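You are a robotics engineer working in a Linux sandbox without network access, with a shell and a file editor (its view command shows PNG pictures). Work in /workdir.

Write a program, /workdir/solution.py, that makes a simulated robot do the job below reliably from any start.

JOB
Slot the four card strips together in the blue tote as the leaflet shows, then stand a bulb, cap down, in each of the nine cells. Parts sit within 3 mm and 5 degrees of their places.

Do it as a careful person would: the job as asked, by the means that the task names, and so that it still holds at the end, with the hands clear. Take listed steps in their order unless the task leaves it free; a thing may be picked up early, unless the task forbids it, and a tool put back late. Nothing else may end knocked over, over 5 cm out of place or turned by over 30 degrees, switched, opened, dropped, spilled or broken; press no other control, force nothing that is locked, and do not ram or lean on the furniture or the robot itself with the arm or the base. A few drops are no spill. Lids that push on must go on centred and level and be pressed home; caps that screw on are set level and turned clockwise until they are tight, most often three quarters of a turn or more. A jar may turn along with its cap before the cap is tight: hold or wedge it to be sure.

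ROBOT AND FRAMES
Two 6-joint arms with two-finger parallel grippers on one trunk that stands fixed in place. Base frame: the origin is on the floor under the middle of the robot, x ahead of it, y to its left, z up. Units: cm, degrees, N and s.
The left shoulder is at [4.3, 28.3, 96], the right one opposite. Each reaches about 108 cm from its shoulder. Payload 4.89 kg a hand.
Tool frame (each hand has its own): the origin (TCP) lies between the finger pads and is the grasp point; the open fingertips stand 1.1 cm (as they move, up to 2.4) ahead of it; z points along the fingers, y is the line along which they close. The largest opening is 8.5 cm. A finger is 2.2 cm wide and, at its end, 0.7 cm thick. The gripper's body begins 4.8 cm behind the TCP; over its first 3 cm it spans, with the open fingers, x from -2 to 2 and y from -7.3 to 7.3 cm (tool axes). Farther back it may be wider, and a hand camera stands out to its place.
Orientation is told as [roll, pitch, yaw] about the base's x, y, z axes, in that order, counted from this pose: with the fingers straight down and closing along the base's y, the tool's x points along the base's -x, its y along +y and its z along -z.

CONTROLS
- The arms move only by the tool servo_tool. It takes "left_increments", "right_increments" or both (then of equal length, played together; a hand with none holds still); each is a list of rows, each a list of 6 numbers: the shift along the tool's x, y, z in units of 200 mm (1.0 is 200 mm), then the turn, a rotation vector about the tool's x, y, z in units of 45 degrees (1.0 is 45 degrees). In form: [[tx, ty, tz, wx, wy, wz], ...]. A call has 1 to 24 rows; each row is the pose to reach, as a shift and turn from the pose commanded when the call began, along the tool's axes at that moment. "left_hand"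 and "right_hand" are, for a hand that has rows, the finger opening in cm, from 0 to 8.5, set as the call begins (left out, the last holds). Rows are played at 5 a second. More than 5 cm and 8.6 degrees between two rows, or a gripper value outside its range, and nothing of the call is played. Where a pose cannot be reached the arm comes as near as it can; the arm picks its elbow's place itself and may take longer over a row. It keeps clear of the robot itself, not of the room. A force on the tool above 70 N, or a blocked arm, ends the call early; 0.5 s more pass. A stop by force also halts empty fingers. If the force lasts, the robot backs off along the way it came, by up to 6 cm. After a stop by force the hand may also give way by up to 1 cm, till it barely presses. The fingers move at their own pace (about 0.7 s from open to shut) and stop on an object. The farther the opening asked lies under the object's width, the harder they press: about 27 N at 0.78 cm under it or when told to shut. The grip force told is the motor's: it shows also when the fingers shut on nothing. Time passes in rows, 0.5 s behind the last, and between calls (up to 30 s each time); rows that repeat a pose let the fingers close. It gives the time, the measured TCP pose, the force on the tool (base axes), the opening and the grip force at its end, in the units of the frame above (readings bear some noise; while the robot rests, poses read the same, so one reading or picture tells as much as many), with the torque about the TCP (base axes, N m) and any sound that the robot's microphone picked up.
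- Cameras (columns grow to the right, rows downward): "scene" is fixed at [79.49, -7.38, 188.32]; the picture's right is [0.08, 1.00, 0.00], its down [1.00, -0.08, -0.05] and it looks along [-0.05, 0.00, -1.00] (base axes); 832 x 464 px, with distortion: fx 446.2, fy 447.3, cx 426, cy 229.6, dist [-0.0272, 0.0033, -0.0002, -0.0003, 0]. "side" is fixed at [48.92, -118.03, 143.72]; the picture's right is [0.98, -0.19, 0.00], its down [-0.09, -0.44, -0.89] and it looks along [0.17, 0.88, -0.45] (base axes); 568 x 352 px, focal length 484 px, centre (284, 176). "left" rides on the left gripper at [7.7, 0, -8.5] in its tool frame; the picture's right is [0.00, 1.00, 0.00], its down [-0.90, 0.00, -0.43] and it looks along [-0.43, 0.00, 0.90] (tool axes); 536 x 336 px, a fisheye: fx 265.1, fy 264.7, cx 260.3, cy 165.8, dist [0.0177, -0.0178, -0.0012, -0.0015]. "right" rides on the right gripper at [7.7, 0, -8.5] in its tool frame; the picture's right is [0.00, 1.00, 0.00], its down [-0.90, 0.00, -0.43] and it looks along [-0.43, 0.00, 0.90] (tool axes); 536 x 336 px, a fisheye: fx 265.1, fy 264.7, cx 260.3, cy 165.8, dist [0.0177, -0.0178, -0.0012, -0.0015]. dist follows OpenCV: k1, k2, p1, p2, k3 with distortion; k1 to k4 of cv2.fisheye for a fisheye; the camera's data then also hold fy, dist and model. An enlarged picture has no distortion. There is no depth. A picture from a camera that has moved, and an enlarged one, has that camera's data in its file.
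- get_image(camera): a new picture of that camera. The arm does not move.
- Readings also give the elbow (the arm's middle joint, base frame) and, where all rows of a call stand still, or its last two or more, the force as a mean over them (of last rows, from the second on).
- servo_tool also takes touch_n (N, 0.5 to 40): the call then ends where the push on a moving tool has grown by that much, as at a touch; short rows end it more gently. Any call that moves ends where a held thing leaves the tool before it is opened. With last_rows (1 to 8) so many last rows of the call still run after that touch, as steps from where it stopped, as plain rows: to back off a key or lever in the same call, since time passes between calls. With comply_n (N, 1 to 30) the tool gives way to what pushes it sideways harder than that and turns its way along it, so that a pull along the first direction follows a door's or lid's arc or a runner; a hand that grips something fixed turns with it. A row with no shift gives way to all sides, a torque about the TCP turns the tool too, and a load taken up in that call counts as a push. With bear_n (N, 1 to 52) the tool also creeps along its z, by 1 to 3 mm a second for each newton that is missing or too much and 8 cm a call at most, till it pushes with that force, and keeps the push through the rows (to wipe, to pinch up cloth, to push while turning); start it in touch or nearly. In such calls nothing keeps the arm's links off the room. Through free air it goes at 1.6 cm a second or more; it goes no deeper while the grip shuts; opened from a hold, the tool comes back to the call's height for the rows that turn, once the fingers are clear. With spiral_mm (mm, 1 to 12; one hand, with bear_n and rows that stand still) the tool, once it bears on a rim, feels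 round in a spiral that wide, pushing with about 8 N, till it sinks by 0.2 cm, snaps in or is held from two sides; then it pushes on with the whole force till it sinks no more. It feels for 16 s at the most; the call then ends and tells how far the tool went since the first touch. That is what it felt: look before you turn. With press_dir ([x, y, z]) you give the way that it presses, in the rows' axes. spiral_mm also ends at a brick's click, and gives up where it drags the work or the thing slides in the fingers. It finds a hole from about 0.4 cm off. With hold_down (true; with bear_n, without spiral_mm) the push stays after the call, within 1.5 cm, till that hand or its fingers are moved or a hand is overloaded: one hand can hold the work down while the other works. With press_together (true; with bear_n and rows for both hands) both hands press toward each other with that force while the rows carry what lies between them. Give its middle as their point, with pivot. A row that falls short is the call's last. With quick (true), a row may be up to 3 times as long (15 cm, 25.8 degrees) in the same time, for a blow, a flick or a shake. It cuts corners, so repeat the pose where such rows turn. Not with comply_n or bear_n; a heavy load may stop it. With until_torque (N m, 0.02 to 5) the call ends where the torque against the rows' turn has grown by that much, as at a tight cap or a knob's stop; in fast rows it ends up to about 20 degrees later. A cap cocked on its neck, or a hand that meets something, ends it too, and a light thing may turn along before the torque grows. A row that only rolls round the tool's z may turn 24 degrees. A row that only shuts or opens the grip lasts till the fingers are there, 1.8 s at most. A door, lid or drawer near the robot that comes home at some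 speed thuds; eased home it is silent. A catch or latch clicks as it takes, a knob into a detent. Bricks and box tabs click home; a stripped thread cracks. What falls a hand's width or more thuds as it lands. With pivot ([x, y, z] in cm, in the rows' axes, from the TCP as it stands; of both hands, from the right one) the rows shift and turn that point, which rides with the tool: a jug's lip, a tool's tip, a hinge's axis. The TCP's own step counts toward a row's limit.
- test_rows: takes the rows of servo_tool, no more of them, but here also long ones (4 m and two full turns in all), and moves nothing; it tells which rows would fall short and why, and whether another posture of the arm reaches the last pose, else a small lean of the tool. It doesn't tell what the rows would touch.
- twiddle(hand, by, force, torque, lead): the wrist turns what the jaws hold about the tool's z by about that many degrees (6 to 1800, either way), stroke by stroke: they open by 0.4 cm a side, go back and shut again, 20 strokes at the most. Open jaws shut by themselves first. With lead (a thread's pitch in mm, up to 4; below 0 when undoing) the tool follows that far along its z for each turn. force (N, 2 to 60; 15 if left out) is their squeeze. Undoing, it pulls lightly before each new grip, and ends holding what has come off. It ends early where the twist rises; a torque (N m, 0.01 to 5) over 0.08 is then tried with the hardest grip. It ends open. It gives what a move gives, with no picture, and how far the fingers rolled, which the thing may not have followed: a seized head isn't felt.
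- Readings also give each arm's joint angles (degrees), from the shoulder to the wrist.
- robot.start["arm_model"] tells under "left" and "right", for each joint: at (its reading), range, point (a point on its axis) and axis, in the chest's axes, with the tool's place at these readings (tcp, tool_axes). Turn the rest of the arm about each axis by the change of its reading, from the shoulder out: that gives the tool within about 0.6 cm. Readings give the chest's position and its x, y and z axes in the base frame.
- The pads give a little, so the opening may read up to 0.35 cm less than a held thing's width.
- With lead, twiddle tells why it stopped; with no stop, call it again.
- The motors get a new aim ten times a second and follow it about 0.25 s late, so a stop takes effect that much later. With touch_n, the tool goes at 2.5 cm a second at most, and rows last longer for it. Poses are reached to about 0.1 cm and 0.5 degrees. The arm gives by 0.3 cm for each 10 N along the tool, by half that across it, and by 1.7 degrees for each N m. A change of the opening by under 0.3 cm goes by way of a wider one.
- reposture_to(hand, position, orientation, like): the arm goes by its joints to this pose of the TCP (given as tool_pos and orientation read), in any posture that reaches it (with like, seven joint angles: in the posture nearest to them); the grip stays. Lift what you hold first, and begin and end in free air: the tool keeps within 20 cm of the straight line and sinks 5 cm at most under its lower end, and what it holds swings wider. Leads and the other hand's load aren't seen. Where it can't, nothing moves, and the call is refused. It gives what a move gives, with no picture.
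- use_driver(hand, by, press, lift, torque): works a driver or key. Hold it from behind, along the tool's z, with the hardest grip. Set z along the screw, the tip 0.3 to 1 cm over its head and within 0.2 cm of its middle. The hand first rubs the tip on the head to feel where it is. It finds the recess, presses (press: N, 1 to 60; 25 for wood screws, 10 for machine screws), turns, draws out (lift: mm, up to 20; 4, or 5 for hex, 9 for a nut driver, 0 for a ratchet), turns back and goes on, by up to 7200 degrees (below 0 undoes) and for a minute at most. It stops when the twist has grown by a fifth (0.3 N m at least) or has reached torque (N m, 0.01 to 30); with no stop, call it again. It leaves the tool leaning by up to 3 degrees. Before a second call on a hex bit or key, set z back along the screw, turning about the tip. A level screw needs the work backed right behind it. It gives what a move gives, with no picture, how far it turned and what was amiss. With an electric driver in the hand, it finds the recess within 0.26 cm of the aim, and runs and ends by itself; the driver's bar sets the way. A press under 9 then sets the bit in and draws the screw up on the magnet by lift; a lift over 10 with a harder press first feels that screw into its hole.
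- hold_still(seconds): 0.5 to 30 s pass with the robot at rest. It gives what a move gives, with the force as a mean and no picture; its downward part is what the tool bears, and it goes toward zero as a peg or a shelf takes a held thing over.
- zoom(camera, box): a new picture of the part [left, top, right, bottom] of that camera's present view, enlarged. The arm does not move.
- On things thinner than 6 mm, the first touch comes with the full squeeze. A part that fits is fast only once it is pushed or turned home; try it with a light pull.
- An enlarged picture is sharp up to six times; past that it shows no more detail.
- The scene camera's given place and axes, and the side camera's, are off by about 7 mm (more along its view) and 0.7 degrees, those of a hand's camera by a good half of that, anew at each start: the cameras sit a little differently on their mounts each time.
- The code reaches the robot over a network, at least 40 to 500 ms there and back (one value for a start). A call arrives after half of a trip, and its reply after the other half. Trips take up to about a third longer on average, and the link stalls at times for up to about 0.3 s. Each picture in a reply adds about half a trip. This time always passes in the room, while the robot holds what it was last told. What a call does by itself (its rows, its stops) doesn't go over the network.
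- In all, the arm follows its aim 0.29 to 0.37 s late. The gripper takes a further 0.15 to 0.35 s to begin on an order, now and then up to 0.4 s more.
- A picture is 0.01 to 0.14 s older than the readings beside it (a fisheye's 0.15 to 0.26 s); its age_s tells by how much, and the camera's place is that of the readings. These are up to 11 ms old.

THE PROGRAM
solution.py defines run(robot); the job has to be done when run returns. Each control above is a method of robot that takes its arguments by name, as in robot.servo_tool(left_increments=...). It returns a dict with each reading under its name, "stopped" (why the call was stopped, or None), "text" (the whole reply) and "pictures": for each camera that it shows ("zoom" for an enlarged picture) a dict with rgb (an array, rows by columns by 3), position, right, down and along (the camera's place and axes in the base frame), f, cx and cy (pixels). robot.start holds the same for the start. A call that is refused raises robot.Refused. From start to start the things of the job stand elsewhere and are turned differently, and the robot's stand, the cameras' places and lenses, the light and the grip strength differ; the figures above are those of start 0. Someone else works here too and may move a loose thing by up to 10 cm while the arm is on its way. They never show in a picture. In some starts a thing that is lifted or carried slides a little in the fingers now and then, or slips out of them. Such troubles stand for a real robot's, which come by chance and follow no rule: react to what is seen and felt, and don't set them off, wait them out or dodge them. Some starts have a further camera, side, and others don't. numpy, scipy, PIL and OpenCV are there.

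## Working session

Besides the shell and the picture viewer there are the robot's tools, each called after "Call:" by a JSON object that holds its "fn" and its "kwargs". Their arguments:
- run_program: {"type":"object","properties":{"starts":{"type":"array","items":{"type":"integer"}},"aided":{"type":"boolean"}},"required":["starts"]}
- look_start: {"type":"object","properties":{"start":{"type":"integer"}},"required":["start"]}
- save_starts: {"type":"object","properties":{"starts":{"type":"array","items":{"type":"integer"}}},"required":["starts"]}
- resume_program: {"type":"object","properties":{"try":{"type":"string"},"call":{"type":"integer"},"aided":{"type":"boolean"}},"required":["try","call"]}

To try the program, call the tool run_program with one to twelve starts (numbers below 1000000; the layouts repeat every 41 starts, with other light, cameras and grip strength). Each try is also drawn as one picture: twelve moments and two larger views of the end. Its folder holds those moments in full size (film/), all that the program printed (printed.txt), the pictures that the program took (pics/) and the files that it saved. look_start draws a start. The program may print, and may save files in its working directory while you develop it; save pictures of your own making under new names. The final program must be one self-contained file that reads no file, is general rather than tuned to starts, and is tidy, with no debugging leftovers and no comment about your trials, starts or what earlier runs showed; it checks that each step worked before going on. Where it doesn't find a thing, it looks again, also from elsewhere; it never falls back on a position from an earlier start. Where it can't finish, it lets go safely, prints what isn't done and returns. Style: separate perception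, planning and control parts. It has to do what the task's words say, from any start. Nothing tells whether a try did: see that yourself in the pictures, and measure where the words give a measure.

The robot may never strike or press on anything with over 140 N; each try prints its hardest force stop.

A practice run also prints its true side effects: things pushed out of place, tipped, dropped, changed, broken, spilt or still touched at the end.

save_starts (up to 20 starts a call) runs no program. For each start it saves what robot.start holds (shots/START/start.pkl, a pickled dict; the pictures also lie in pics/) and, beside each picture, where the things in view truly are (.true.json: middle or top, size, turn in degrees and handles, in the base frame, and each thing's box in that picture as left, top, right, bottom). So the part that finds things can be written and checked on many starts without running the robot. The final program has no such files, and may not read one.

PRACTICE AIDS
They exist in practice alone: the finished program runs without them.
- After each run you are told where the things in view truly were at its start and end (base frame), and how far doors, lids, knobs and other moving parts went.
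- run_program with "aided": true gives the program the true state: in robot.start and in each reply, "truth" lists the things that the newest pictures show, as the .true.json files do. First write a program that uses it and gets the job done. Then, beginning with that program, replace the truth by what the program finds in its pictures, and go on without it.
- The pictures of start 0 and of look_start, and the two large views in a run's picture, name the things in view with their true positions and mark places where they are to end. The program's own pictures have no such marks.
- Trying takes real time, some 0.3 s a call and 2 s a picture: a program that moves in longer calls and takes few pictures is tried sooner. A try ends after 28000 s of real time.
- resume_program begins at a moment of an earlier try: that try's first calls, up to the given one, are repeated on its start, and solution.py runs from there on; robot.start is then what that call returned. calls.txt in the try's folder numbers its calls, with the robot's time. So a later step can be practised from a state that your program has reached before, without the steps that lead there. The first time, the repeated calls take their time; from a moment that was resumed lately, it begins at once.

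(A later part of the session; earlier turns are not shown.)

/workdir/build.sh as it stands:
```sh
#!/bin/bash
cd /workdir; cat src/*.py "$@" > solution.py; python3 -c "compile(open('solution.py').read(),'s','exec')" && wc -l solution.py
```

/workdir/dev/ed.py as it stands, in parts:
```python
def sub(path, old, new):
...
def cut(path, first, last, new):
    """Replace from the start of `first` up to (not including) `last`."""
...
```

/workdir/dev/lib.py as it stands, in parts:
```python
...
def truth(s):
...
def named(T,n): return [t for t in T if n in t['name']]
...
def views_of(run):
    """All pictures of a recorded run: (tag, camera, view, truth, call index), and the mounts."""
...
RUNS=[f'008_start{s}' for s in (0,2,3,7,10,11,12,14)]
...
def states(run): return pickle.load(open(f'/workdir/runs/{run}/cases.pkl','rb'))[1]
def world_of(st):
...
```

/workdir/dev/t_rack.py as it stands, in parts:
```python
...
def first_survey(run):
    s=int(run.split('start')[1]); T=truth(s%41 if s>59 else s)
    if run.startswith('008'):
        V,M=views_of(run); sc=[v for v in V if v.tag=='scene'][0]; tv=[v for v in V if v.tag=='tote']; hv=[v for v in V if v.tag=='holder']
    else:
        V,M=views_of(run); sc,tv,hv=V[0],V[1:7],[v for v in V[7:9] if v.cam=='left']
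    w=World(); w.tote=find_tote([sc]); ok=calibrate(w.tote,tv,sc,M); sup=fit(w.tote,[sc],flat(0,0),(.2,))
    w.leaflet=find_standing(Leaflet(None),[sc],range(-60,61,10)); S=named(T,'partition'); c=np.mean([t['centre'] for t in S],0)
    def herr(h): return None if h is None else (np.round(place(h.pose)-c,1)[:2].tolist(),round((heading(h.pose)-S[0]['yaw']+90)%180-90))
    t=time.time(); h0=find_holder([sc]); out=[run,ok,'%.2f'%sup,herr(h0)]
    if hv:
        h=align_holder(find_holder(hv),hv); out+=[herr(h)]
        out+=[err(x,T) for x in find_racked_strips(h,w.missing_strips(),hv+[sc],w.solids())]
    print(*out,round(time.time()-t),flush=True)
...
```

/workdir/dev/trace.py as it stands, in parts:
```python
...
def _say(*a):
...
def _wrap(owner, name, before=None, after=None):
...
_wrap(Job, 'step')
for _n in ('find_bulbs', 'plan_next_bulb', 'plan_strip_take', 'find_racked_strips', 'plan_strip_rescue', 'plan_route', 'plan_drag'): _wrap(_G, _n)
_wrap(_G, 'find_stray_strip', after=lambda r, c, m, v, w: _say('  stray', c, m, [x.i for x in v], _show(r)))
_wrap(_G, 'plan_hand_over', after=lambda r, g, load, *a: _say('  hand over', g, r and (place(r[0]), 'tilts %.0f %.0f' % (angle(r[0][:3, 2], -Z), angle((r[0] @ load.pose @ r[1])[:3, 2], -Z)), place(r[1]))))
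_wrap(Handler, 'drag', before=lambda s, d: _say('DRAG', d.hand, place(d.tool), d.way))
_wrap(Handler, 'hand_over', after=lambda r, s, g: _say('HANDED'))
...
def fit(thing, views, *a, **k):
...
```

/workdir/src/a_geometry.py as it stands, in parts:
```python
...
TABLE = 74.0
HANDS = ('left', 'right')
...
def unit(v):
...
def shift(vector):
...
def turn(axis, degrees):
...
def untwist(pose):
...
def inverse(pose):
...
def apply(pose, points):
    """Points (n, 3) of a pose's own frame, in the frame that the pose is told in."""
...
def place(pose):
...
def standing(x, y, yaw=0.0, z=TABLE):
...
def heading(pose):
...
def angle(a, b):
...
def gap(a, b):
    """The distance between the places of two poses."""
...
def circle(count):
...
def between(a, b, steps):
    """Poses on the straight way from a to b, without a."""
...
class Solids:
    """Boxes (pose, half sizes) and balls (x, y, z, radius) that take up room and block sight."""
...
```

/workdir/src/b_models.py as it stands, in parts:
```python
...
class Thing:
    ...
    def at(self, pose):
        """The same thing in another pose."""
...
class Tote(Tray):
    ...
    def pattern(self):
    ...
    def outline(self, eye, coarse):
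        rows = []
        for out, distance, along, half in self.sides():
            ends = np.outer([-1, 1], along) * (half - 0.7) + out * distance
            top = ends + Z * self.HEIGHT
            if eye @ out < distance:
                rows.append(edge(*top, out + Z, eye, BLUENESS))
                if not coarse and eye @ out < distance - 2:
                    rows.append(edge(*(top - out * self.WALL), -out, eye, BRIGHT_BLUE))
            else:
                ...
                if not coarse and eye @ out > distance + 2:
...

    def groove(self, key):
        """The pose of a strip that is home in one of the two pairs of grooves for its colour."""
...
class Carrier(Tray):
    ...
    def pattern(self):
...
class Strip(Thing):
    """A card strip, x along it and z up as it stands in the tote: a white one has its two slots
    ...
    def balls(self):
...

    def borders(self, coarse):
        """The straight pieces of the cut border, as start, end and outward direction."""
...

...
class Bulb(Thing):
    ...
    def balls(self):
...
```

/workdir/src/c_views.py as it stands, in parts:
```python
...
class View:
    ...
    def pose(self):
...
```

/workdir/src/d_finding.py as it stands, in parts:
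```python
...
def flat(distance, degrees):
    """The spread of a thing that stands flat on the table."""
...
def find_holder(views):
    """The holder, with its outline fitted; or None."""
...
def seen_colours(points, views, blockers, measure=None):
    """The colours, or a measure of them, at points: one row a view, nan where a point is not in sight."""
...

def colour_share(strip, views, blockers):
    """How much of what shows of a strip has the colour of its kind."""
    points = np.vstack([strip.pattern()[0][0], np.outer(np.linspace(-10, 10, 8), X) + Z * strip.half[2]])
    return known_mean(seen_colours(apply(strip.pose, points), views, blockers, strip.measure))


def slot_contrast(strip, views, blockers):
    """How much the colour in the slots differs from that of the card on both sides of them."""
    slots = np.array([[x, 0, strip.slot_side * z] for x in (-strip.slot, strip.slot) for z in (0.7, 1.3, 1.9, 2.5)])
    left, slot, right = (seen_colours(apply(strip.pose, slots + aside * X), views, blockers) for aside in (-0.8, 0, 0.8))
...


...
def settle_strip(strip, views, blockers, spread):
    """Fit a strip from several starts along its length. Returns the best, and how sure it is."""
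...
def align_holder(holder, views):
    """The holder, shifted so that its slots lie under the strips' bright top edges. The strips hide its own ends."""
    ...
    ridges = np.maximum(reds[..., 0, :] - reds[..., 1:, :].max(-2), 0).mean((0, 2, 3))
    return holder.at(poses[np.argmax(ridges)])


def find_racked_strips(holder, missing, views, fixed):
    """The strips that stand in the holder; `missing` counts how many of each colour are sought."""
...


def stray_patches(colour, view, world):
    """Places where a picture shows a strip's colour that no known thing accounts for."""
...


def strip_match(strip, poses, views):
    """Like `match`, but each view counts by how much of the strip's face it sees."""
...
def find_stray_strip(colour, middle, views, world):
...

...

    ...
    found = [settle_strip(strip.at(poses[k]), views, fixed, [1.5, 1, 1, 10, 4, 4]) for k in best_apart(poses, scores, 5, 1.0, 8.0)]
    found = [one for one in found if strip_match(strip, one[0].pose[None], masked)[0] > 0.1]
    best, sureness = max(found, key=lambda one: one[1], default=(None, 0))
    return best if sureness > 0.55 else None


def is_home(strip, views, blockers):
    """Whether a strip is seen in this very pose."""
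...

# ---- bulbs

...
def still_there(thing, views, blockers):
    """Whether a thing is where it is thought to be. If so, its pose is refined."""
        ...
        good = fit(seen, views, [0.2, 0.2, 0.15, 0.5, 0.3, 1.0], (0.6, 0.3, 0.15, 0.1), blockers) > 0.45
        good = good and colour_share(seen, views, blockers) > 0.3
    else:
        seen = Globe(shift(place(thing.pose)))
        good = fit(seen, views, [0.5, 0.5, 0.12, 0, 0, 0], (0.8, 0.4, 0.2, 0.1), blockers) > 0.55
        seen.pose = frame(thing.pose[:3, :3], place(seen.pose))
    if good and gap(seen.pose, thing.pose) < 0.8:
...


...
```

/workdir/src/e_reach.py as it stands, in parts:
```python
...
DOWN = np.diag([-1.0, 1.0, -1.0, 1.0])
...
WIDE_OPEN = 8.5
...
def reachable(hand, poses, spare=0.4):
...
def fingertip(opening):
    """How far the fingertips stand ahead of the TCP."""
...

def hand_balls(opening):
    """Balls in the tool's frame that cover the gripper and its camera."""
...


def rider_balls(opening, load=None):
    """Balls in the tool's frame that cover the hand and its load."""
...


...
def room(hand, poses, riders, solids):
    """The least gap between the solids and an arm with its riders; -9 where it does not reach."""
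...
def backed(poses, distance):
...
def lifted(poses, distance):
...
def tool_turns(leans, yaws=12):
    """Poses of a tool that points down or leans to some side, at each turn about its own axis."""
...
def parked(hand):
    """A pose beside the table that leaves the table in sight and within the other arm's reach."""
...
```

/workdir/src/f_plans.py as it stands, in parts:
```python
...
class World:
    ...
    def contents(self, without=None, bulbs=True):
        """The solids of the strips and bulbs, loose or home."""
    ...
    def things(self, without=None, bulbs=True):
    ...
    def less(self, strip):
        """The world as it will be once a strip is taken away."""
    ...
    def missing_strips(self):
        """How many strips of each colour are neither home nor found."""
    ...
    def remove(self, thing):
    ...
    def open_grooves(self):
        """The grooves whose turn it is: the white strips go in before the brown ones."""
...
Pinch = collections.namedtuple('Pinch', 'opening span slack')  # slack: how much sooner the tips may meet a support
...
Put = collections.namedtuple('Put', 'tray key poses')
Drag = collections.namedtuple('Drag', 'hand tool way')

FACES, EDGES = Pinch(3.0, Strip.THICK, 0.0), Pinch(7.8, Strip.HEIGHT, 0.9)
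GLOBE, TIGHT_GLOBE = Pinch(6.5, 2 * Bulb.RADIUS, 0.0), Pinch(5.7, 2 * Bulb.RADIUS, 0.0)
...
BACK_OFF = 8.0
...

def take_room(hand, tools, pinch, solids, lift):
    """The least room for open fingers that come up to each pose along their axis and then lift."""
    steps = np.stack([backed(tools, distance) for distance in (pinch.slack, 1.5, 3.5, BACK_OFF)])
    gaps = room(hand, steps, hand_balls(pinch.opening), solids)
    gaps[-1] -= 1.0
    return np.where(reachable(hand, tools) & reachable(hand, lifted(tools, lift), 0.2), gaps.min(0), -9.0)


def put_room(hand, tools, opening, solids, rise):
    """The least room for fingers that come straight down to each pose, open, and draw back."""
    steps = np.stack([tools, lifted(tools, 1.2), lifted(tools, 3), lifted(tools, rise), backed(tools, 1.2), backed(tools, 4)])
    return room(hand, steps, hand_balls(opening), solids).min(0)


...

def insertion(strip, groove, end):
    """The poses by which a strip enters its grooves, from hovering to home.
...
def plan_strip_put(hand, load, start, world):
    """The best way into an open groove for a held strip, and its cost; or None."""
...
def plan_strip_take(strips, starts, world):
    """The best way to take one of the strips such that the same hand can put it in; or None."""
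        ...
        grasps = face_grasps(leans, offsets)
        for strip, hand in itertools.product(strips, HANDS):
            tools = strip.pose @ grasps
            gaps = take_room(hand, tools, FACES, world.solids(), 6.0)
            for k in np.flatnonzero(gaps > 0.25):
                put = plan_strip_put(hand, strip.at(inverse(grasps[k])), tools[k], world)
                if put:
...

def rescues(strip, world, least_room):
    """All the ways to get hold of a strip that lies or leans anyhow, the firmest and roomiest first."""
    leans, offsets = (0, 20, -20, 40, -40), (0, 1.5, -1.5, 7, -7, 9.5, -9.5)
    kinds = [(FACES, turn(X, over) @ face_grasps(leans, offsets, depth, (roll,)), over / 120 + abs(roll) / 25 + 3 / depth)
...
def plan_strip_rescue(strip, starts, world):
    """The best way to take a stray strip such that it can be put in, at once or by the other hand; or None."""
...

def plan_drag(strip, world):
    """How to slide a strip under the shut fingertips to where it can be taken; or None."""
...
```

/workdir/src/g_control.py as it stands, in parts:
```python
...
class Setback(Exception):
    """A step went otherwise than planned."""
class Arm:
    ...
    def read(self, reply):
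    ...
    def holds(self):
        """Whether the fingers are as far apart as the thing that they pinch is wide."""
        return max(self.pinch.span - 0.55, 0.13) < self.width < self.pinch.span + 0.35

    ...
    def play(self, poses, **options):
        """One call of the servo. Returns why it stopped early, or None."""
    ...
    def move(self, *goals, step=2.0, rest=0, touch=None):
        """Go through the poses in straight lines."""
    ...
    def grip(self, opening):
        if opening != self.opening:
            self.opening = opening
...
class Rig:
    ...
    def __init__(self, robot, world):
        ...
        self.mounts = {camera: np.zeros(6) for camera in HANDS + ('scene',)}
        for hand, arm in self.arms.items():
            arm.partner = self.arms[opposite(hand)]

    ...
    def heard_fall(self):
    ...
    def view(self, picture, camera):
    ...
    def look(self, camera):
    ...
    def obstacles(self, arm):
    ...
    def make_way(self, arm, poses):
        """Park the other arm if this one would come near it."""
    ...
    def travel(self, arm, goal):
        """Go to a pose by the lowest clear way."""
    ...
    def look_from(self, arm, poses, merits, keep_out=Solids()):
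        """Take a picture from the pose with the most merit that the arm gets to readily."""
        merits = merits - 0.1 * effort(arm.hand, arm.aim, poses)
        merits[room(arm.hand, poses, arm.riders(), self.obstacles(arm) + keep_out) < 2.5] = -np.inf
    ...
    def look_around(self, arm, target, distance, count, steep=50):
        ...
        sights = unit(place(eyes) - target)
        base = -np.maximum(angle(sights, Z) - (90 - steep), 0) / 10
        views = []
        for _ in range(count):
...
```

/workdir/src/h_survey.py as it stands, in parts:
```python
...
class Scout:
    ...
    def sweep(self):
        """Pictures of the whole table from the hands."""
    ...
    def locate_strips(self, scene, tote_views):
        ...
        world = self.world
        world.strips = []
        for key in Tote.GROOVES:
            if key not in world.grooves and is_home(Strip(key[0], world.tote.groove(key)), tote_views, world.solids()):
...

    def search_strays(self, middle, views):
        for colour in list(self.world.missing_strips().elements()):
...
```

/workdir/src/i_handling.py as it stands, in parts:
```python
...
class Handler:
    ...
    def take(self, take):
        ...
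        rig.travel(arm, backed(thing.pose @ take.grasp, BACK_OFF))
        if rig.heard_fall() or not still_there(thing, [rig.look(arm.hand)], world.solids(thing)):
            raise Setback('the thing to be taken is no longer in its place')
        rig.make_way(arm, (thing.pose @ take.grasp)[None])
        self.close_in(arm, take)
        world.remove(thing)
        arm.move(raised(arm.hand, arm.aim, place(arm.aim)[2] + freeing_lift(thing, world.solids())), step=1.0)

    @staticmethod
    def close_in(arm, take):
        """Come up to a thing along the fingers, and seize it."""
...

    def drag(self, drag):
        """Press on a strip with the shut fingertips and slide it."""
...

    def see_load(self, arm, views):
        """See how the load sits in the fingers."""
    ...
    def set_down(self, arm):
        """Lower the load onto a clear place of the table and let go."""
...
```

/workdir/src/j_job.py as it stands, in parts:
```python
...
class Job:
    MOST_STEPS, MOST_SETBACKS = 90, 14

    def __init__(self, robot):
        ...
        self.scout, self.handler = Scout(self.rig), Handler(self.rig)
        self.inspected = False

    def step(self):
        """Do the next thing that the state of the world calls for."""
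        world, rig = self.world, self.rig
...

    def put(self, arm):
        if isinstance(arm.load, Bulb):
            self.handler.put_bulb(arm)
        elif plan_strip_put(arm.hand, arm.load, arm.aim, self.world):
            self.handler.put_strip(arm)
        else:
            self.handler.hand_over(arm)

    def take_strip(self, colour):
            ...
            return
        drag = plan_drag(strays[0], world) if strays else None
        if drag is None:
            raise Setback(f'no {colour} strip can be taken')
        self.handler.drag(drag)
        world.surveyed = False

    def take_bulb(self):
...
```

View /workdir/view/m.png

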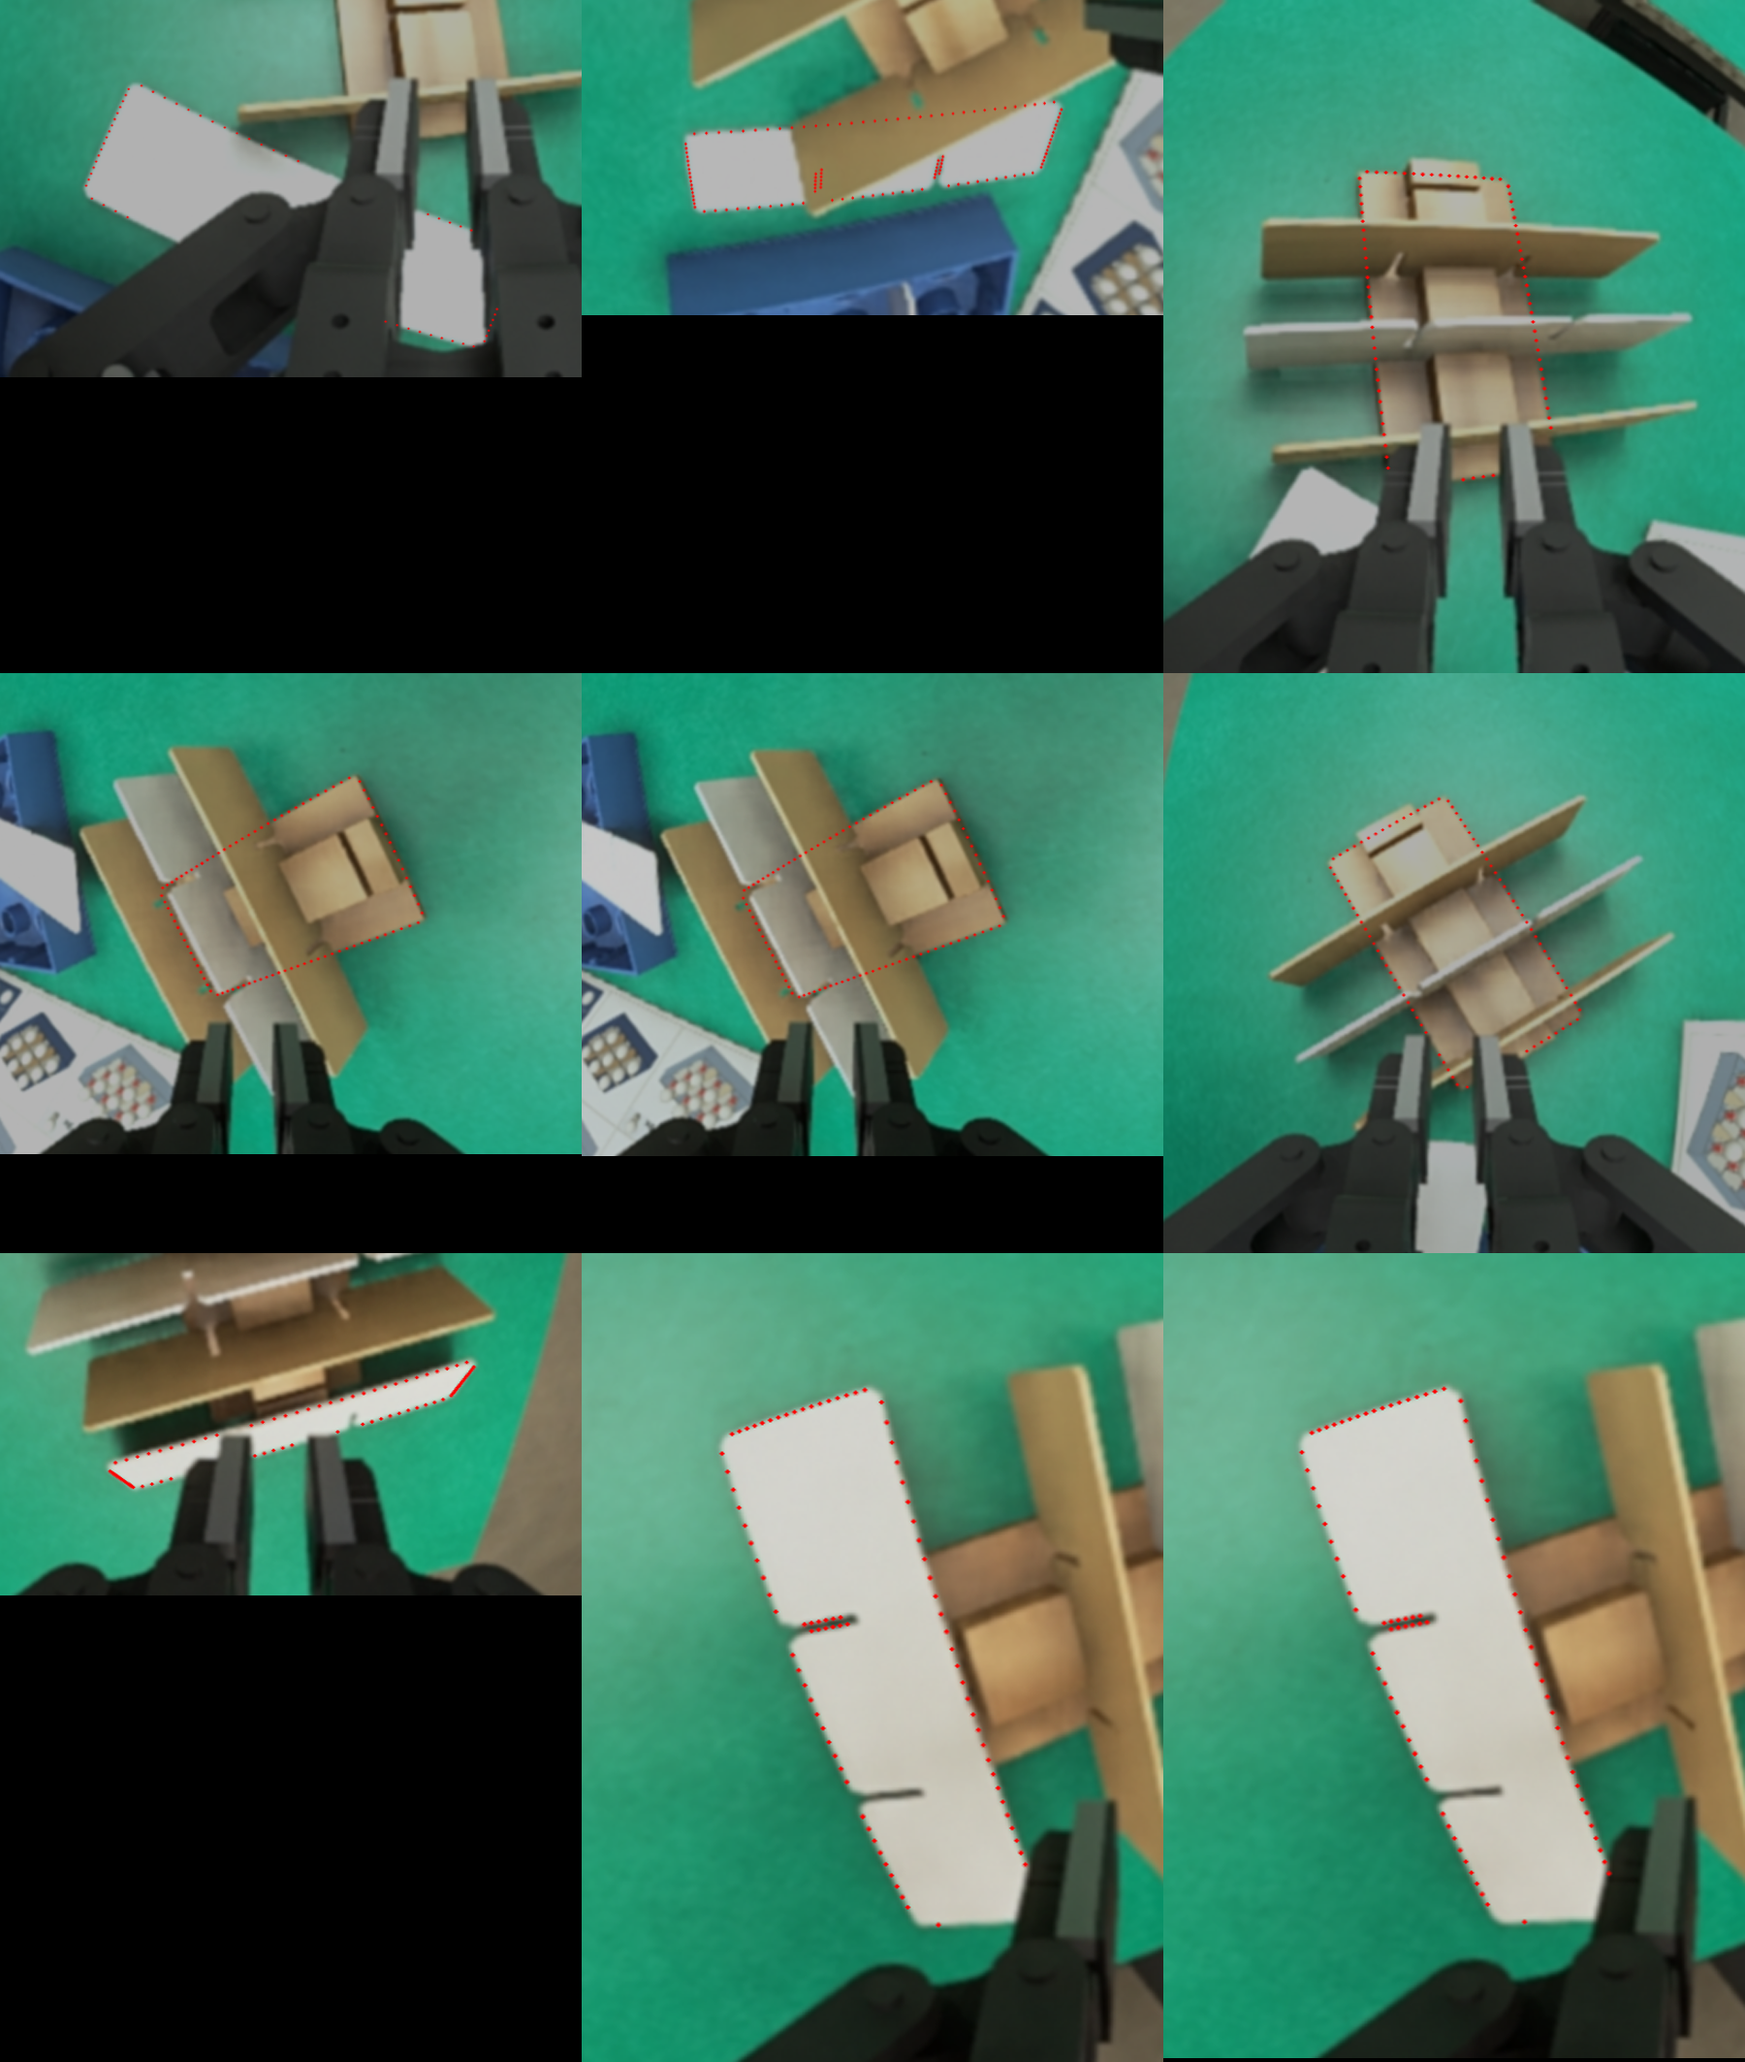

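```bash
cd /workdir/dev; python3 - <<'E'
from ed import *
sub('b_','''        rows = []
        for start, end, out in self.borders(coarse):''','''        rows = [np.zeros((0, 9))]
        for start, end, out in self.borders(coarse):''')
cut('d_','def find_racked_strips','def stray_patches','''def find_racked_strips(views, world):
    """The missing strips that stand in the holder."""
    missing, found = world.missing_strips(), []
    slots = [slot for slot in world.holder.slots() if all(gap(slot, strip.pose) > 2 for strip in world.strips)]
    for slot in slots if missing else ():
        blockers = sum((Strip('white', other).solids() for other in slots if other is not slot), world.solids())
        found.append(max((settle_strip(Strip(colour, slot), views, blockers, [1, 1, 0.1, 1, 0.2, 3]) for colour in missing),
                         key=lambda one: one[1]))
    found.sort(key=lambda one: -one[1])
    return [strip for colour, count in missing.items()
            for strip in [strip for strip, sureness in found if strip.colour == colour and sureness > 0.6][:count]]


''')
sub('d_','''    found = [one for one in found if strip_match(strip, one[0].pose[None], masked)[0] > 0.1]
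''','''    found = [(one, sureness) for one, sureness in found if strip_match(strip, one.pose[None], masked)[0] > 0.1
             and np.mean(world.things().distance(apply(one.pose, one.balls()[:, :3])) < 0) < 0.2]
''')
sub('d_','''        good = good and colour_share(seen, views, blockers) > 0.3
    else:''','''        good = good and colour_share(seen, views, blockers) > 0.3
    elif isinstance(thing, Holder):
        seen = thing.at(thing.pose)
        good = fit(seen, views, flat(0.02, 0.1), (0.4, 0.2), blockers) > 0.5
    else:''')
# plans
sub('f_',"Drag = collections.namedtuple('Drag', 'hand tool way')","Nudge = collections.namedtuple('Nudge', 'hand tool way bears')")
sub('f_',"Pinch(7.8, Strip.HEIGHT, 0.9)","Pinch(7.4, Strip.HEIGHT, 0.9)")
sub('f_','''def rescues(strip, world, least_room):
    """All the ways to get hold of a strip that lies or leans anyhow, the firmest and roomiest first."""
''','''def slides_freely(strip, way, solids):
    """Whether a strip can be shifted this way without running into anything."""
    shares = np.linspace(0, 1, int(np.linalg.norm(way) / 0.2) + 2)
    gaps = solids.distance(apply(shift(np.outer(shares, way)) @ strip.pose, strip.grid(0.4)), 0.5)
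    return np.sum(np.any(gaps[1:] < -0.05, axis=0) & (gaps[0] > 0.25)) < 3


def rescues(strip, world, least_room):
    """All the ways to get hold of a strip that lies or leans anyhow, the firmest and roomiest first."""
    if not slides_freely(strip, 7 * Z, world.solids(strip)):
        return []
''')
cut('f_','def plan_drag','# ---- bulbs','''def nudge_points(strip, way):
    """Where fingertips come down to shift a strip this way, and whether they bear on what is there:
    behind its rear edge, or else on its face if it lies flat."""
    points = apply(strip.pose, strip.grid(0.4))
    offsets = points - place(strip.pose)
    rear = points[np.argmin(offsets @ way + 0.3 * np.abs(offsets @ np.cross(Z, way)) + 99 * (np.abs(offsets @ np.cross(Z, way)) > 1))]
    behind = rear - 1.7 * way
    spots = [(behind - depth * Z, False) for depth in (1.2, 0.6) if behind[2] - depth > TABLE + 0.4]
    spots += [(behind * [1, 1, 0] + TABLE * Z, True)] if behind[2] < TABLE + 1.2 else []
    return spots + ([(place(strip.pose), True)] if abs(strip.pose[2, 1]) > 0.96 else [])


def plan_nudge(strip, world, earlier):
    """How to shift a strip with the shut fingertips to where it can be taken; or None.

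    What was tried earlier at this place is left out."""
    solids, turns = world.solids(strip), tool_turns((0, 15, 30)) @ backed(np.eye(4), fingertip(0))
    tried = [unit(way) for middle, way in earlier if np.linalg.norm(middle - place(strip.pose)) < 1.0]
    ways = [way for way in apply(turn(Z, heading(strip.pose)), circle(8)) if all(angle(way, other) > 20 for other in tried)]
    options = []
    for distance, way in itertools.product((3.0, 5.0, 7.5, 11.0), ways):
        moved = strip.at(shift(distance * way) @ strip.pose)
        if options and distance > options[0][0] + 3:
            break
        if not slides_freely(strip, distance * way, solids) or not rescues(moved, world.less(strip), 0.4):
            continue
        for (spot, bears), hand in itertools.product(nudge_points(strip, way), HANDS):
            on_face = np.array_equal(spot, place(strip.pose))
            stroke = (distance + (0 if on_face else 0.8)) * way
            tools = lifted(shift(spot) @ turns, 0.7 * bears)
            coming = room(hand, np.stack([lifted(tools, rise) for rise in (0, 2, 4, BACK_OFF)]), hand_balls(0),
                          solids if on_face else world.solids())
            going = room(hand, shift(np.outer(np.linspace(0, 1, 10), stroke))[:, None] @ tools, hand_balls(0), solids)
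            gaps = np.minimum(coming.min(0), going.min(0))
            costs = distance + 4 * on_face + angle(tools[:, :3, 2], -Z) / 12 - 2 * np.minimum(gaps, 1) - 2 * np.abs(tools[:, :3, 0] @ way)
            costs += 3 * np.abs(np.sin(np.radians(2 * angle(way, strip.pose[:3, 0]))))
            best = np.argmin(np.where(gaps > 0.25, costs, np.inf))
            if gaps[best] > 0.25:
                options.append((distance, costs[best], Nudge(hand, tools[best], stroke, bears)))
    return min(options, key=lambda option: option[1])[2] if options else None


''')
sub('b_','''    def borders(self, coarse):''','''    def grid(self, spacing):
        """Points all over its middle plane."""
        xs, zs = (np.linspace(-half, half, round(2 * half / spacing) + 1) for half in self.half[::2])
        return np.array([[x, 0, z] for x in xs for z in zs])

    def borders(self, coarse):''')
# control
sub('g_','''        return max(self.pinch.span - 0.55, 0.13) < self.width < self.pinch.span + 0.35''','''        return -min(0.55 * self.pinch.span, 0.55) < self.width - self.pinch.span < min(0.5 * self.pinch.span, 0.35)''')
sub('g_','''        for hand, arm in self.arms.items():
            arm.partner''','''        self.chance = np.random.default_rng(0)
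        for hand, arm in self.arms.items():
            arm.partner''')
sub('g_','''        merits = merits - 0.1 * effort''','''        if room(arm.hand, arm.aim, hand_balls(WIDE_OPEN), self.obstacles(arm)) > 1.0:
            arm.grip(WIDE_OPEN)
        merits = merits - 0.1 * effort''')
sub('g_','''        base = -np.maximum(angle(sights, Z) - (90 - steep), 0) / 10
''','''        base = 0.3 * self.chance.random(len(poses)) - np.maximum(angle(sights, Z) - (90 - steep), 0) / 10
''')
sub('g_','''        if opening != self.opening:''','''        if abs(opening - self.opening) > 0.1:''')
cut('h_','''        world.strips = []
        for key in Tote.GROOVES:''','    def search_strays','''        world.strips = [strip for strip in world.strips if not strip.stray]
        for key in Tote.GROOVES:
            if key not in world.grooves and is_home(Strip(key[0], world.tote.groove(key)), tote_views, world.solids()):
                world.grooves.add(key)
        if not world.open_grooves():
            return
        holder_views = self.search_holder(scene)
        if world.holder:
            self.search_strays(place(world.holder.pose), holder_views + [scene])
        for colour in world.missing_strips():
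            for middle in stray_patches(colour, scene, world) + [place(world.tote.pose)]:
                if world.missing_strips()[colour]:
                    self.search_strays(middle, self.views_of(middle + 2 * Z, 32, 3, 40) + [scene])

    def search_holder(self, scene):
        """Find the holder and the strips that stand in it. Returns the close pictures of it."""
        world = self.world
        rough = find_holder([scene]) or world.holder or find_holder(self.sweep())
        if rough is None:
            return []
        views = self.views_of(place(rough.pose) + 4 * Z, 30, 4, 45)
        if world.holder is None or not still_there(world.holder, views, world.contents()):
            world.holder, world.strips = align_holder(find_holder(views) or rough, views), []
        world.strips += find_racked_strips(views + [scene], world)
        return views

''')
sub('d_',"    return holder.at(poses[np.argmax(ridges)])","    return holder.at(poses[np.argmax(ridges)]) if ridges.max() > 2.5 * np.median(ridges) + 0.003 else holder")
sub('i_','''        if rig.heard_fall() or not still_there(thing, [rig.look(arm.hand)], world.solids(thing)):
            raise''','''        if rig.heard_fall() or not still_there(thing, [rig.look(arm.hand)], world.solids(thing)):
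            world.remove(thing)
            raise''')
sub('i_','''        self.close_in(arm, take)
        world.remove(thing)
''','''        world.remove(thing)
        self.close_in(arm, take)
''')
cut('i_','    def drag(self, drag):','    def see_load','''    def nudge(self, nudge):
        """Shift a strip with the shut fingertips."""
        arm = self.rig.arms[nudge.hand]
        arm.grip(0.0)
        self.rig.travel(arm, lifted(nudge.tool, BACK_OFF))
        self.rig.make_way(arm, np.stack([nudge.tool, shift(nudge.way) @ nudge.tool]))
        arm.move(lifted(nudge.tool, 3))
        touched = arm.move(lifted(nudge.tool, -1.5 * nudge.bears), step=0.3, touch=3)
        if touched != nudge.bears or gap(arm.pose, nudge.tool) > 1.5:
            raise Setback('the fingertips did not come down as planned')
        stroke = between(arm.aim, shift(nudge.way) @ arm.aim, 22)
        if nudge.bears:
            arm.play(stroke, bear_n=3, press_dir=(-arm.aim[2, :3]).tolist())
        else:
            arm.play(stroke, touch_n=5)
        arm.move(lifted(arm.aim, BACK_OFF))

''')
sub('j_','''        self.inspected = False

    def step''','''        self.inspected = False
        self.nudges = []

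    def step''')
sub('j_','''        drag = plan_drag(strays[0], world) if strays else None
        if drag is None:
            raise Setback(f'no {colour} strip can be taken')
        self.handler.drag(drag)
        world.surveyed = False
''','''        nudge = plan_nudge(strays[0], world, self.nudges) if strays and len(self.nudges) < self.MOST_NUDGES else None
        if nudge is None:
            raise Setback(f'no {colour} strip can be taken')
        self.nudges.append((place(strays[0].pose), nudge.way))
        self.handler.nudge(nudge)
        world.surveyed = False
''')
sub('j_','MOST_STEPS, MOST_SETBACKS = 90, 14','MOST_STEPS, MOST_SETBACKS, MOST_NUDGES = 100, 16, 10')
s=open('trace.py').read()
s=s.replace("'plan_drag'","'plan_nudge'").replace("_wrap(Handler, 'drag', before=lambda s, d: _say('DRAG', d.hand, place(d.tool), d.way))","_wrap(Handler, 'nudge', before=lambda s, d: _say('NUDGE', d.hand, place(d.tool), d.way, d.bears, 'tilt %.0f' % angle(d.tool[:3, 2], -Z)))")
open('trace.py','w').write(s)
s=open('t_rack.py').read()
s=s.replace("h=align_holder(find_holder(hv),hv); out+=[herr(h)]","w.holder=h=align_holder(find_holder(hv),hv); out+=[herr(h)]").replace("find_racked_strips(h,w.missing_strips(),hv+[sc],w.solids())","find_racked_strips(hv+[sc],w)")
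open('t_rack.py','w').write(s)
E
cat > t_rescue.py <<'E'
from lib import *
def rescue(w,s):
    t=time.time(); aims={h:parked(h) for h in HANDS}; take=plan_strip_take([s],aims,w) or plan_strip_rescue(s,aims,w)
    if take: return f"take {take.hand} {place(take.grasp)} {take.pinch.opening} tilt {angle((s.pose@take.grasp)[:3,2],-Z):.0f} {time.time()-t:.0f}s"
    n=plan_nudge(s,w,[]); return (n and f"nudge {n.hand} {place(n.tool)} {n.way} {n.bears} tilt {angle(n.tool[:3,2],-Z):.0f}",round(time.time()-t))
if __name__=='__main__':
    for run,i in (('012_start33',117),('012_start1',45),('012_start0',46),('012_start10',93)):
        S=states(run); w=world_of([s for s in S if s['i']==i][0]); first=world_of(S[1])
        w.strips=[s for s in w.strips if s.colour=='white']+[s for s in first.strips if s.colour=='brown']
        s=[x for x in w.strips if x.stray][0]; print(run,place(s.pose),rescue(w,s))
E
(python3 t_rescue.py & python3 t_rack.py 008_start{2,14,12} 011_start{10,36}; wait)
```

```text
008_start2 True 0.94 ([-0.1, 0.5], 0) ([-0.0, -0.1], 0) w0.25 w0.22 b0.20 7
008_start14 True 0.94 ([0.0, 0.8], 1) ([-0.1, 0.1], 0) w0.10 w0.16 b0.16 b0.08 7
008_start12 True 0.78 ([0.1, -0.1], 2) ([-0.0, -0.1], 1) w0.16 w0.17 b0.14 b0.20 7
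012_start33 [85.81 21.13 74.31] ('nudge left [98.87 21.62 77.04] [-8.3  -0.11  0.  ] True tilt 15', 10)
012_start1 [75.01 45.81 75.97] ('nudge left [88.36 48.39 77.79] [-3.73 -0.72  0.  ] False tilt 0', 20)
012_start0 [73.44 25.32 79.03] take left [7.   0.   2.38] 3.0 tilt 34 0s
012_start10 [78.25 27.42 79.73] take left [0.   0.   2.38] 3.0 tilt 15 0s
011_start10 True 0.96 ([0.9, 2.7], 5) ([0.0, 0.1], 0) w0.23 w0.18 b0.19 b0.18 6
011_start36 True 0.98 ([0.0, 0.0], 0) ([0.1, 0.0], 0) w0.05 w0.19 b0.08 b0.10 7
```

```bash
cd /workdir/dev; python3 - <<'E'
from ed import *
cut('f_','def take_room','def put_room','''def take_room(hand, tools, pinch, solids, lift):
    """The least room for open fingers that come up to each pose along their axis, shut, and then lift."""
    steps = np.stack([backed(tools, distance) for distance in (pinch.slack, 1.5, 3.5, BACK_OFF)])
    gaps = room(hand, steps, hand_balls(pinch.opening), solids)
    gaps[-1] -= 1.0
    shutting = np.vstack([hand_balls(opening)[:13] * [1, side, 1, 1] for side in (1, -1)
                          for opening in np.linspace(pinch.span, pinch.opening, 3)[:2]])
    gaps[0] = np.minimum(gaps[0], room(hand, steps[0], shutting, solids) + 0.2)
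    return np.where(reachable(hand, tools) & reachable(hand, lifted(tools, lift), 0.2), gaps.min(0), -9.0)


''')
sub('f_',"gaps = take_room(hand, tools, FACES, world.solids(), 6.0)","gaps = take_room(hand, tools, FACES, world.solids(strip), 6.0)")
sub('f_',"""for strip, hand in itertools.product(strips, HANDS):
            tools""","""for strip, hand in itertools.product(free, HANDS):
            tools""")
sub('f_','''    options = []
    for leans, offsets in (((0, 10''','''    free, options = [strip for strip in strips if slides_freely(strip, 7 * Z, world.solids(strip))], []
    for leans, offsets in (((0, 10''')
sub('f_',"put = plan_strip_put(hand, strip.at(inverse(grasps[k])), tools[k], world)","put = plan_strip_put(hand, strip.at(inverse(grasps[k])), tools[k], world.less(strip))")
s=open('/workdir/src/f_plans.py').read()
a=s.index('def slides_freely'); b=s.index('def rescues'); f=s[a:b]; s=s[:a]+s[b:]; s=s.replace('def insertion(',f+'def insertion(')
open('/workdir/src/f_plans.py','w').write(s)
sub('f_','''    shutting = np.vstack([hand_balls(opening)[:13] * [1, side, 1, 1] for side in (1, -1)
                          for opening in np.linspace(pinch.span, pinch.opening, 3)[:2]])
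''','''    shutting = np.vstack([finger_balls(opening) for opening in (pinch.span, (pinch.span + pinch.opening) / 2)])
''')
cut('e_','def hand_balls','def rider_balls','''def finger_balls(opening):
    """Balls in the tool's frame that cover the two fingers."""
    tip, pad = fingertip(opening), opening / 2
    finger = [(x, pad + 0.35, tip - 0.35, 0.35) for x in (-0.75, 0, 0.75)]
    for x in (-1, 1):
        finger += [(0.45 * x, pad + 0.65, tip - back, 0.65) for back in (1.3, 2.2, 3.1)]
        finger += [(0.75 * x, pad + 0.95, tip - back, 0.35) for back in (1.0, 1.7)]
    return np.vstack([finger, np.multiply(finger, [1, -1, 1, 1])])


def hand_balls(opening):
    """Balls in the tool's frame that cover the gripper and its camera."""
    tip, pad = fingertip(opening), opening / 2
    links = [(0, 5.3, tip - 9, 1.9), (0, 2, -7, 2.3)]
    for x in (-1, 1):
        links += [(x, pad + 1.2, tip - 4.4, 0.95), (x, pad + 2.7, tip - 4.9, 0.95), (0.8 * x, pad / 2 + 4.2, tip - 6.8, 1.3)]
    body = [(0, 0, -11, 4.0), (0, 0, -15, 4.0), (0, 0, -19, 4.2), (-4.4, 0, -10.2, 2.6),
            (8.2, 0, -9.8, 2.4), (5.2, 0, -12, 2.2)]
    return np.vstack([finger_balls(opening), links, np.multiply(links, [1, -1, 1, 1]), body])


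''')
E
cat > /tmp/t.py <<'E'
import sys; sys.path.insert(0,'/workdir/dev')
import lib
from t_rack import *
old=lib.settle_strip
def ss(s,v,b,sp):
    r=old(s,v,b,sp); print(s.colour,place(s.pose),'%.2f share %.2f'%(r[1],colour_share(r[0],v,b)),untwist(inverse(s.pose)@r[0].pose)); return r
lib.settle_strip=ss
first_survey('008_start2')
E
(python3 t_rescue.py & python3 /tmp/t.py; wait)
```

```text
white [79.05 29.38 78.1 ] 0.50 share 0.54 [ 0.91 -0.1   0.19 -1.51  0.05  0.13]
brown [79.05 29.38 78.1 ] 0.50 share 0.41 [ 0.04 -0.02  0.21 -0.15  0.03  0.14]
white [80.47 34.17 78.1 ] 0.80 share 0.90 [ 0.02 -0.02  0.16  0.05  0.02  0.19]
brown [80.47 34.17 78.1 ] 0.02 share 0.02 [ 0.88 -0.01  0.14  0.11  0.04  0.27]
white [81.88 38.97 78.1 ] 0.34 share 0.32 [-0.89 -0.05  0.1  -0.21  0.02  0.28]
brown [81.88 38.97 78.1 ] 0.85 share 0.68 [-0.01 -0.04  0.1  -0.19  0.04  0.28]
white [83.3  43.76 78.1 ] 0.84 share 0.85 [-0.04 -0.05  0.08 -0.4  -0.01  0.31]
brown [83.3  43.76 78.1 ] 0.05 share 0.05 [   0.76   -0.14   -0.06 -179.59   -0.39    0.02]
008_start2 True 0.94 ([-0.1, 0.5], 0) ([-0.0, -0.1], 0) w0.25 w0.22 b0.20 7
012_start33 [85.81 21.13 74.31] ('nudge left [98.87 21.62 77.04] [-8.3  -0.11  0.  ] True tilt 15', 12)
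012_start1 [75.01 45.81 75.97] ('nudge left [88.36 48.39 77.79] [-3.73 -0.72  0.  ] False tilt 0', 18)
012_start0 [73.44 25.32 79.03] take left [-9.24  0.    2.33] 3.0 tilt 32 1s
012_start10 [78.25 27.42 79.73] take left [-9.24  0.    2.33] 3.0 tilt 11 1s
```

```bash
cd /workdir/dev; python3 - <<'E'
from ed import *
cut('d_','def colour_share','def slot_contrast','''def colour_share(strip, views, blockers):
    """How much of what shows of a strip has the colour of its kind. Views that face it count most."""
    points = apply(strip.pose, strip.pattern()[0][0])
    shares = seen_colours(points, views, blockers, strip.measure)[..., 0]
    facing = np.abs([unit(place(view.pose) - points) @ strip.pose[:3, 1] for view in views]) ** 2 + 0.002
    return np.nansum(shares * facing) / max(facing[~np.isnan(shares)].sum(), 1e-6)


''')
E
cat > /tmp/t2.py <<'E'
import sys; sys.path.insert(0,'/workdir/dev')
from lib import *
for run in RUNS+['011_start1','011_start10','011_start24','011_start36','012_start33']:
    s=int(run.split('start')[1]); T=truth(s); V,M=views_of(run)
    if run.startswith('008'): sc=[v for v in V if v.tag=='scene'][0]; tv=[v for v in V if v.tag=='tote']; hv=[v for v in V if v.tag=='holder']
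    else: sc,tv,hv=V[0],V[1:7],[v for v in V[7:9] if v.cam=='left']
    S=[Strip(t['name'].split()[0],standing(*t['centre'][:2],t['yaw'],t['centre'][2])) for t in named(T,'partition')]; out=[]
    for x in S:
        B=sum((o.solids() for o in S if o is not x),Solids()); y=Strip('brown' if x.colour=='white' else 'white',x.pose); z=x.at(x.pose); z.measure=warmth
        out.append(f"{x.colour[0]} {colour_share(x,hv,B):.2f}/{colour_share(y,hv,B):.2f} w{colour_share(z,hv,B):.2f}")
    print(run,' | '.join(out))
E
python3 /tmp/t2.py
```

```text
008_start0 w 0.89/0.07 w0.18 | b 0.87/0.21 w0.43 | w 0.94/0.05 w0.17 | b 0.91/0.13 w0.43
008_start2 w 0.87/0.01 w0.02 | b 0.72/0.29 w0.33 | w 0.97/0.02 w0.03 | b 0.76/0.28 w0.33
008_start3 w 0.79/0.26 w0.25 | b 0.97/0.00 w0.50 | w 0.85/0.22 w0.26 | b 1.00/0.00 w0.51
008_start7 w 0.81/0.29 w0.25 | b 0.84/0.04 w0.41 | w 0.76/0.15 w0.14 | b 0.78/0.19 w0.37
008_start10 w 0.86/0.08 w0.21 | b 0.98/0.01 w0.46 | w 0.81/0.09 w0.19 | b 0.95/0.12 w0.42
008_start11 w 0.66/0.29 w0.20 | b 0.89/0.13 w0.46 | w 0.96/0.07 w0.20 | b 1.00/0.03 w0.48
008_start12 w 0.77/0.25 w0.23 | b 0.88/0.02 w0.43 | w 0.85/0.07 w0.17 | b 0.87/0.13 w0.41
008_start14 w 0.82/0.07 w0.20 | b 0.92/0.07 w0.42 | w 0.95/0.04 w0.11 | b 0.94/0.04 w0.41
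011_start1 w 0.88/0.20 w0.23 | b 0.98/0.03 w0.48 | w 0.85/0.15 w0.22 | b 0.99/0.06 w0.46
011_start10 w 0.65/0.21 w0.22 | b 0.85/0.04 w0.43 | w 0.96/0.02 w0.13 | b 0.87/0.17 w0.42
011_start24 w 0.84/0.19 w0.23 | b 0.91/0.05 w0.39 | w 0.77/0.07 w0.12 | b 0.78/0.04 w0.39
011_start36 w 0.65/0.21 w0.20 | b 0.81/0.15 w0.43 | w 0.78/0.06 w0.04 | b 0.77/0.12 w0.38
012_start33 w 0.68/0.01 w-0.03 | b 0.76/0.02 w0.26 | w 0.70/0.06 w0.05 | b 0.79/0.02 w0.32
```

```bash
cd /workdir/dev; python3 - <<'E'
from ed import *
sub('j_','''    def put(self, arm):
        if isinstance(arm.load, Bulb):''','''    def put(self, arm):
        """Put a load where it belongs. One that keeps giving trouble is set down, to be taken afresh."""
        self.put_tries += 1
        if self.put_tries > self.MOST_PUT_TRIES:
            self.put_tries, self.world.surveyed = 0, False
            self.handler.set_down(arm)
        elif isinstance(arm.load, Bulb):''')
sub('j_','''        self.nudges = []
''','''        self.nudges, self.put_tries = [], 0
''')
sub('j_','''        self.inspected = False
        if not world''','''        self.inspected, self.put_tries = False, self.put_tries if loaded else 0
        if not world''')
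sub('j_','MOST_STEPS, MOST_SETBACKS, MOST_NUDGES = 100, 16, 10','MOST_STEPS, MOST_SETBACKS, MOST_NUDGES, MOST_PUT_TRIES = 100, 16, 10, 3')
E
cat > lg.sh <<'E'
#!/bin/bash
# short view of a run's log: lg.sh RUN [first line] [last line]
grep -E "TAKE|SETBACK|DROP|NUDGE|HANDED|PUT|STOP|SET DOWN|stray|seized|SURVEY|Error|hand over" /workdir/runs/$1/log.txt | sed -E 's/true yaw [-0-9.]+ //; s/ +/ /g; s/\[[0-9, ]+\] //' | cut -c1-${W:-165} | sed -n "${2:-1},${3:-200}p"
E
chmod +x lg.sh; cd ..; ./build.sh dev/rec.py dev/trace.py dev/drop.py
```

```text
2455 solution.py
```

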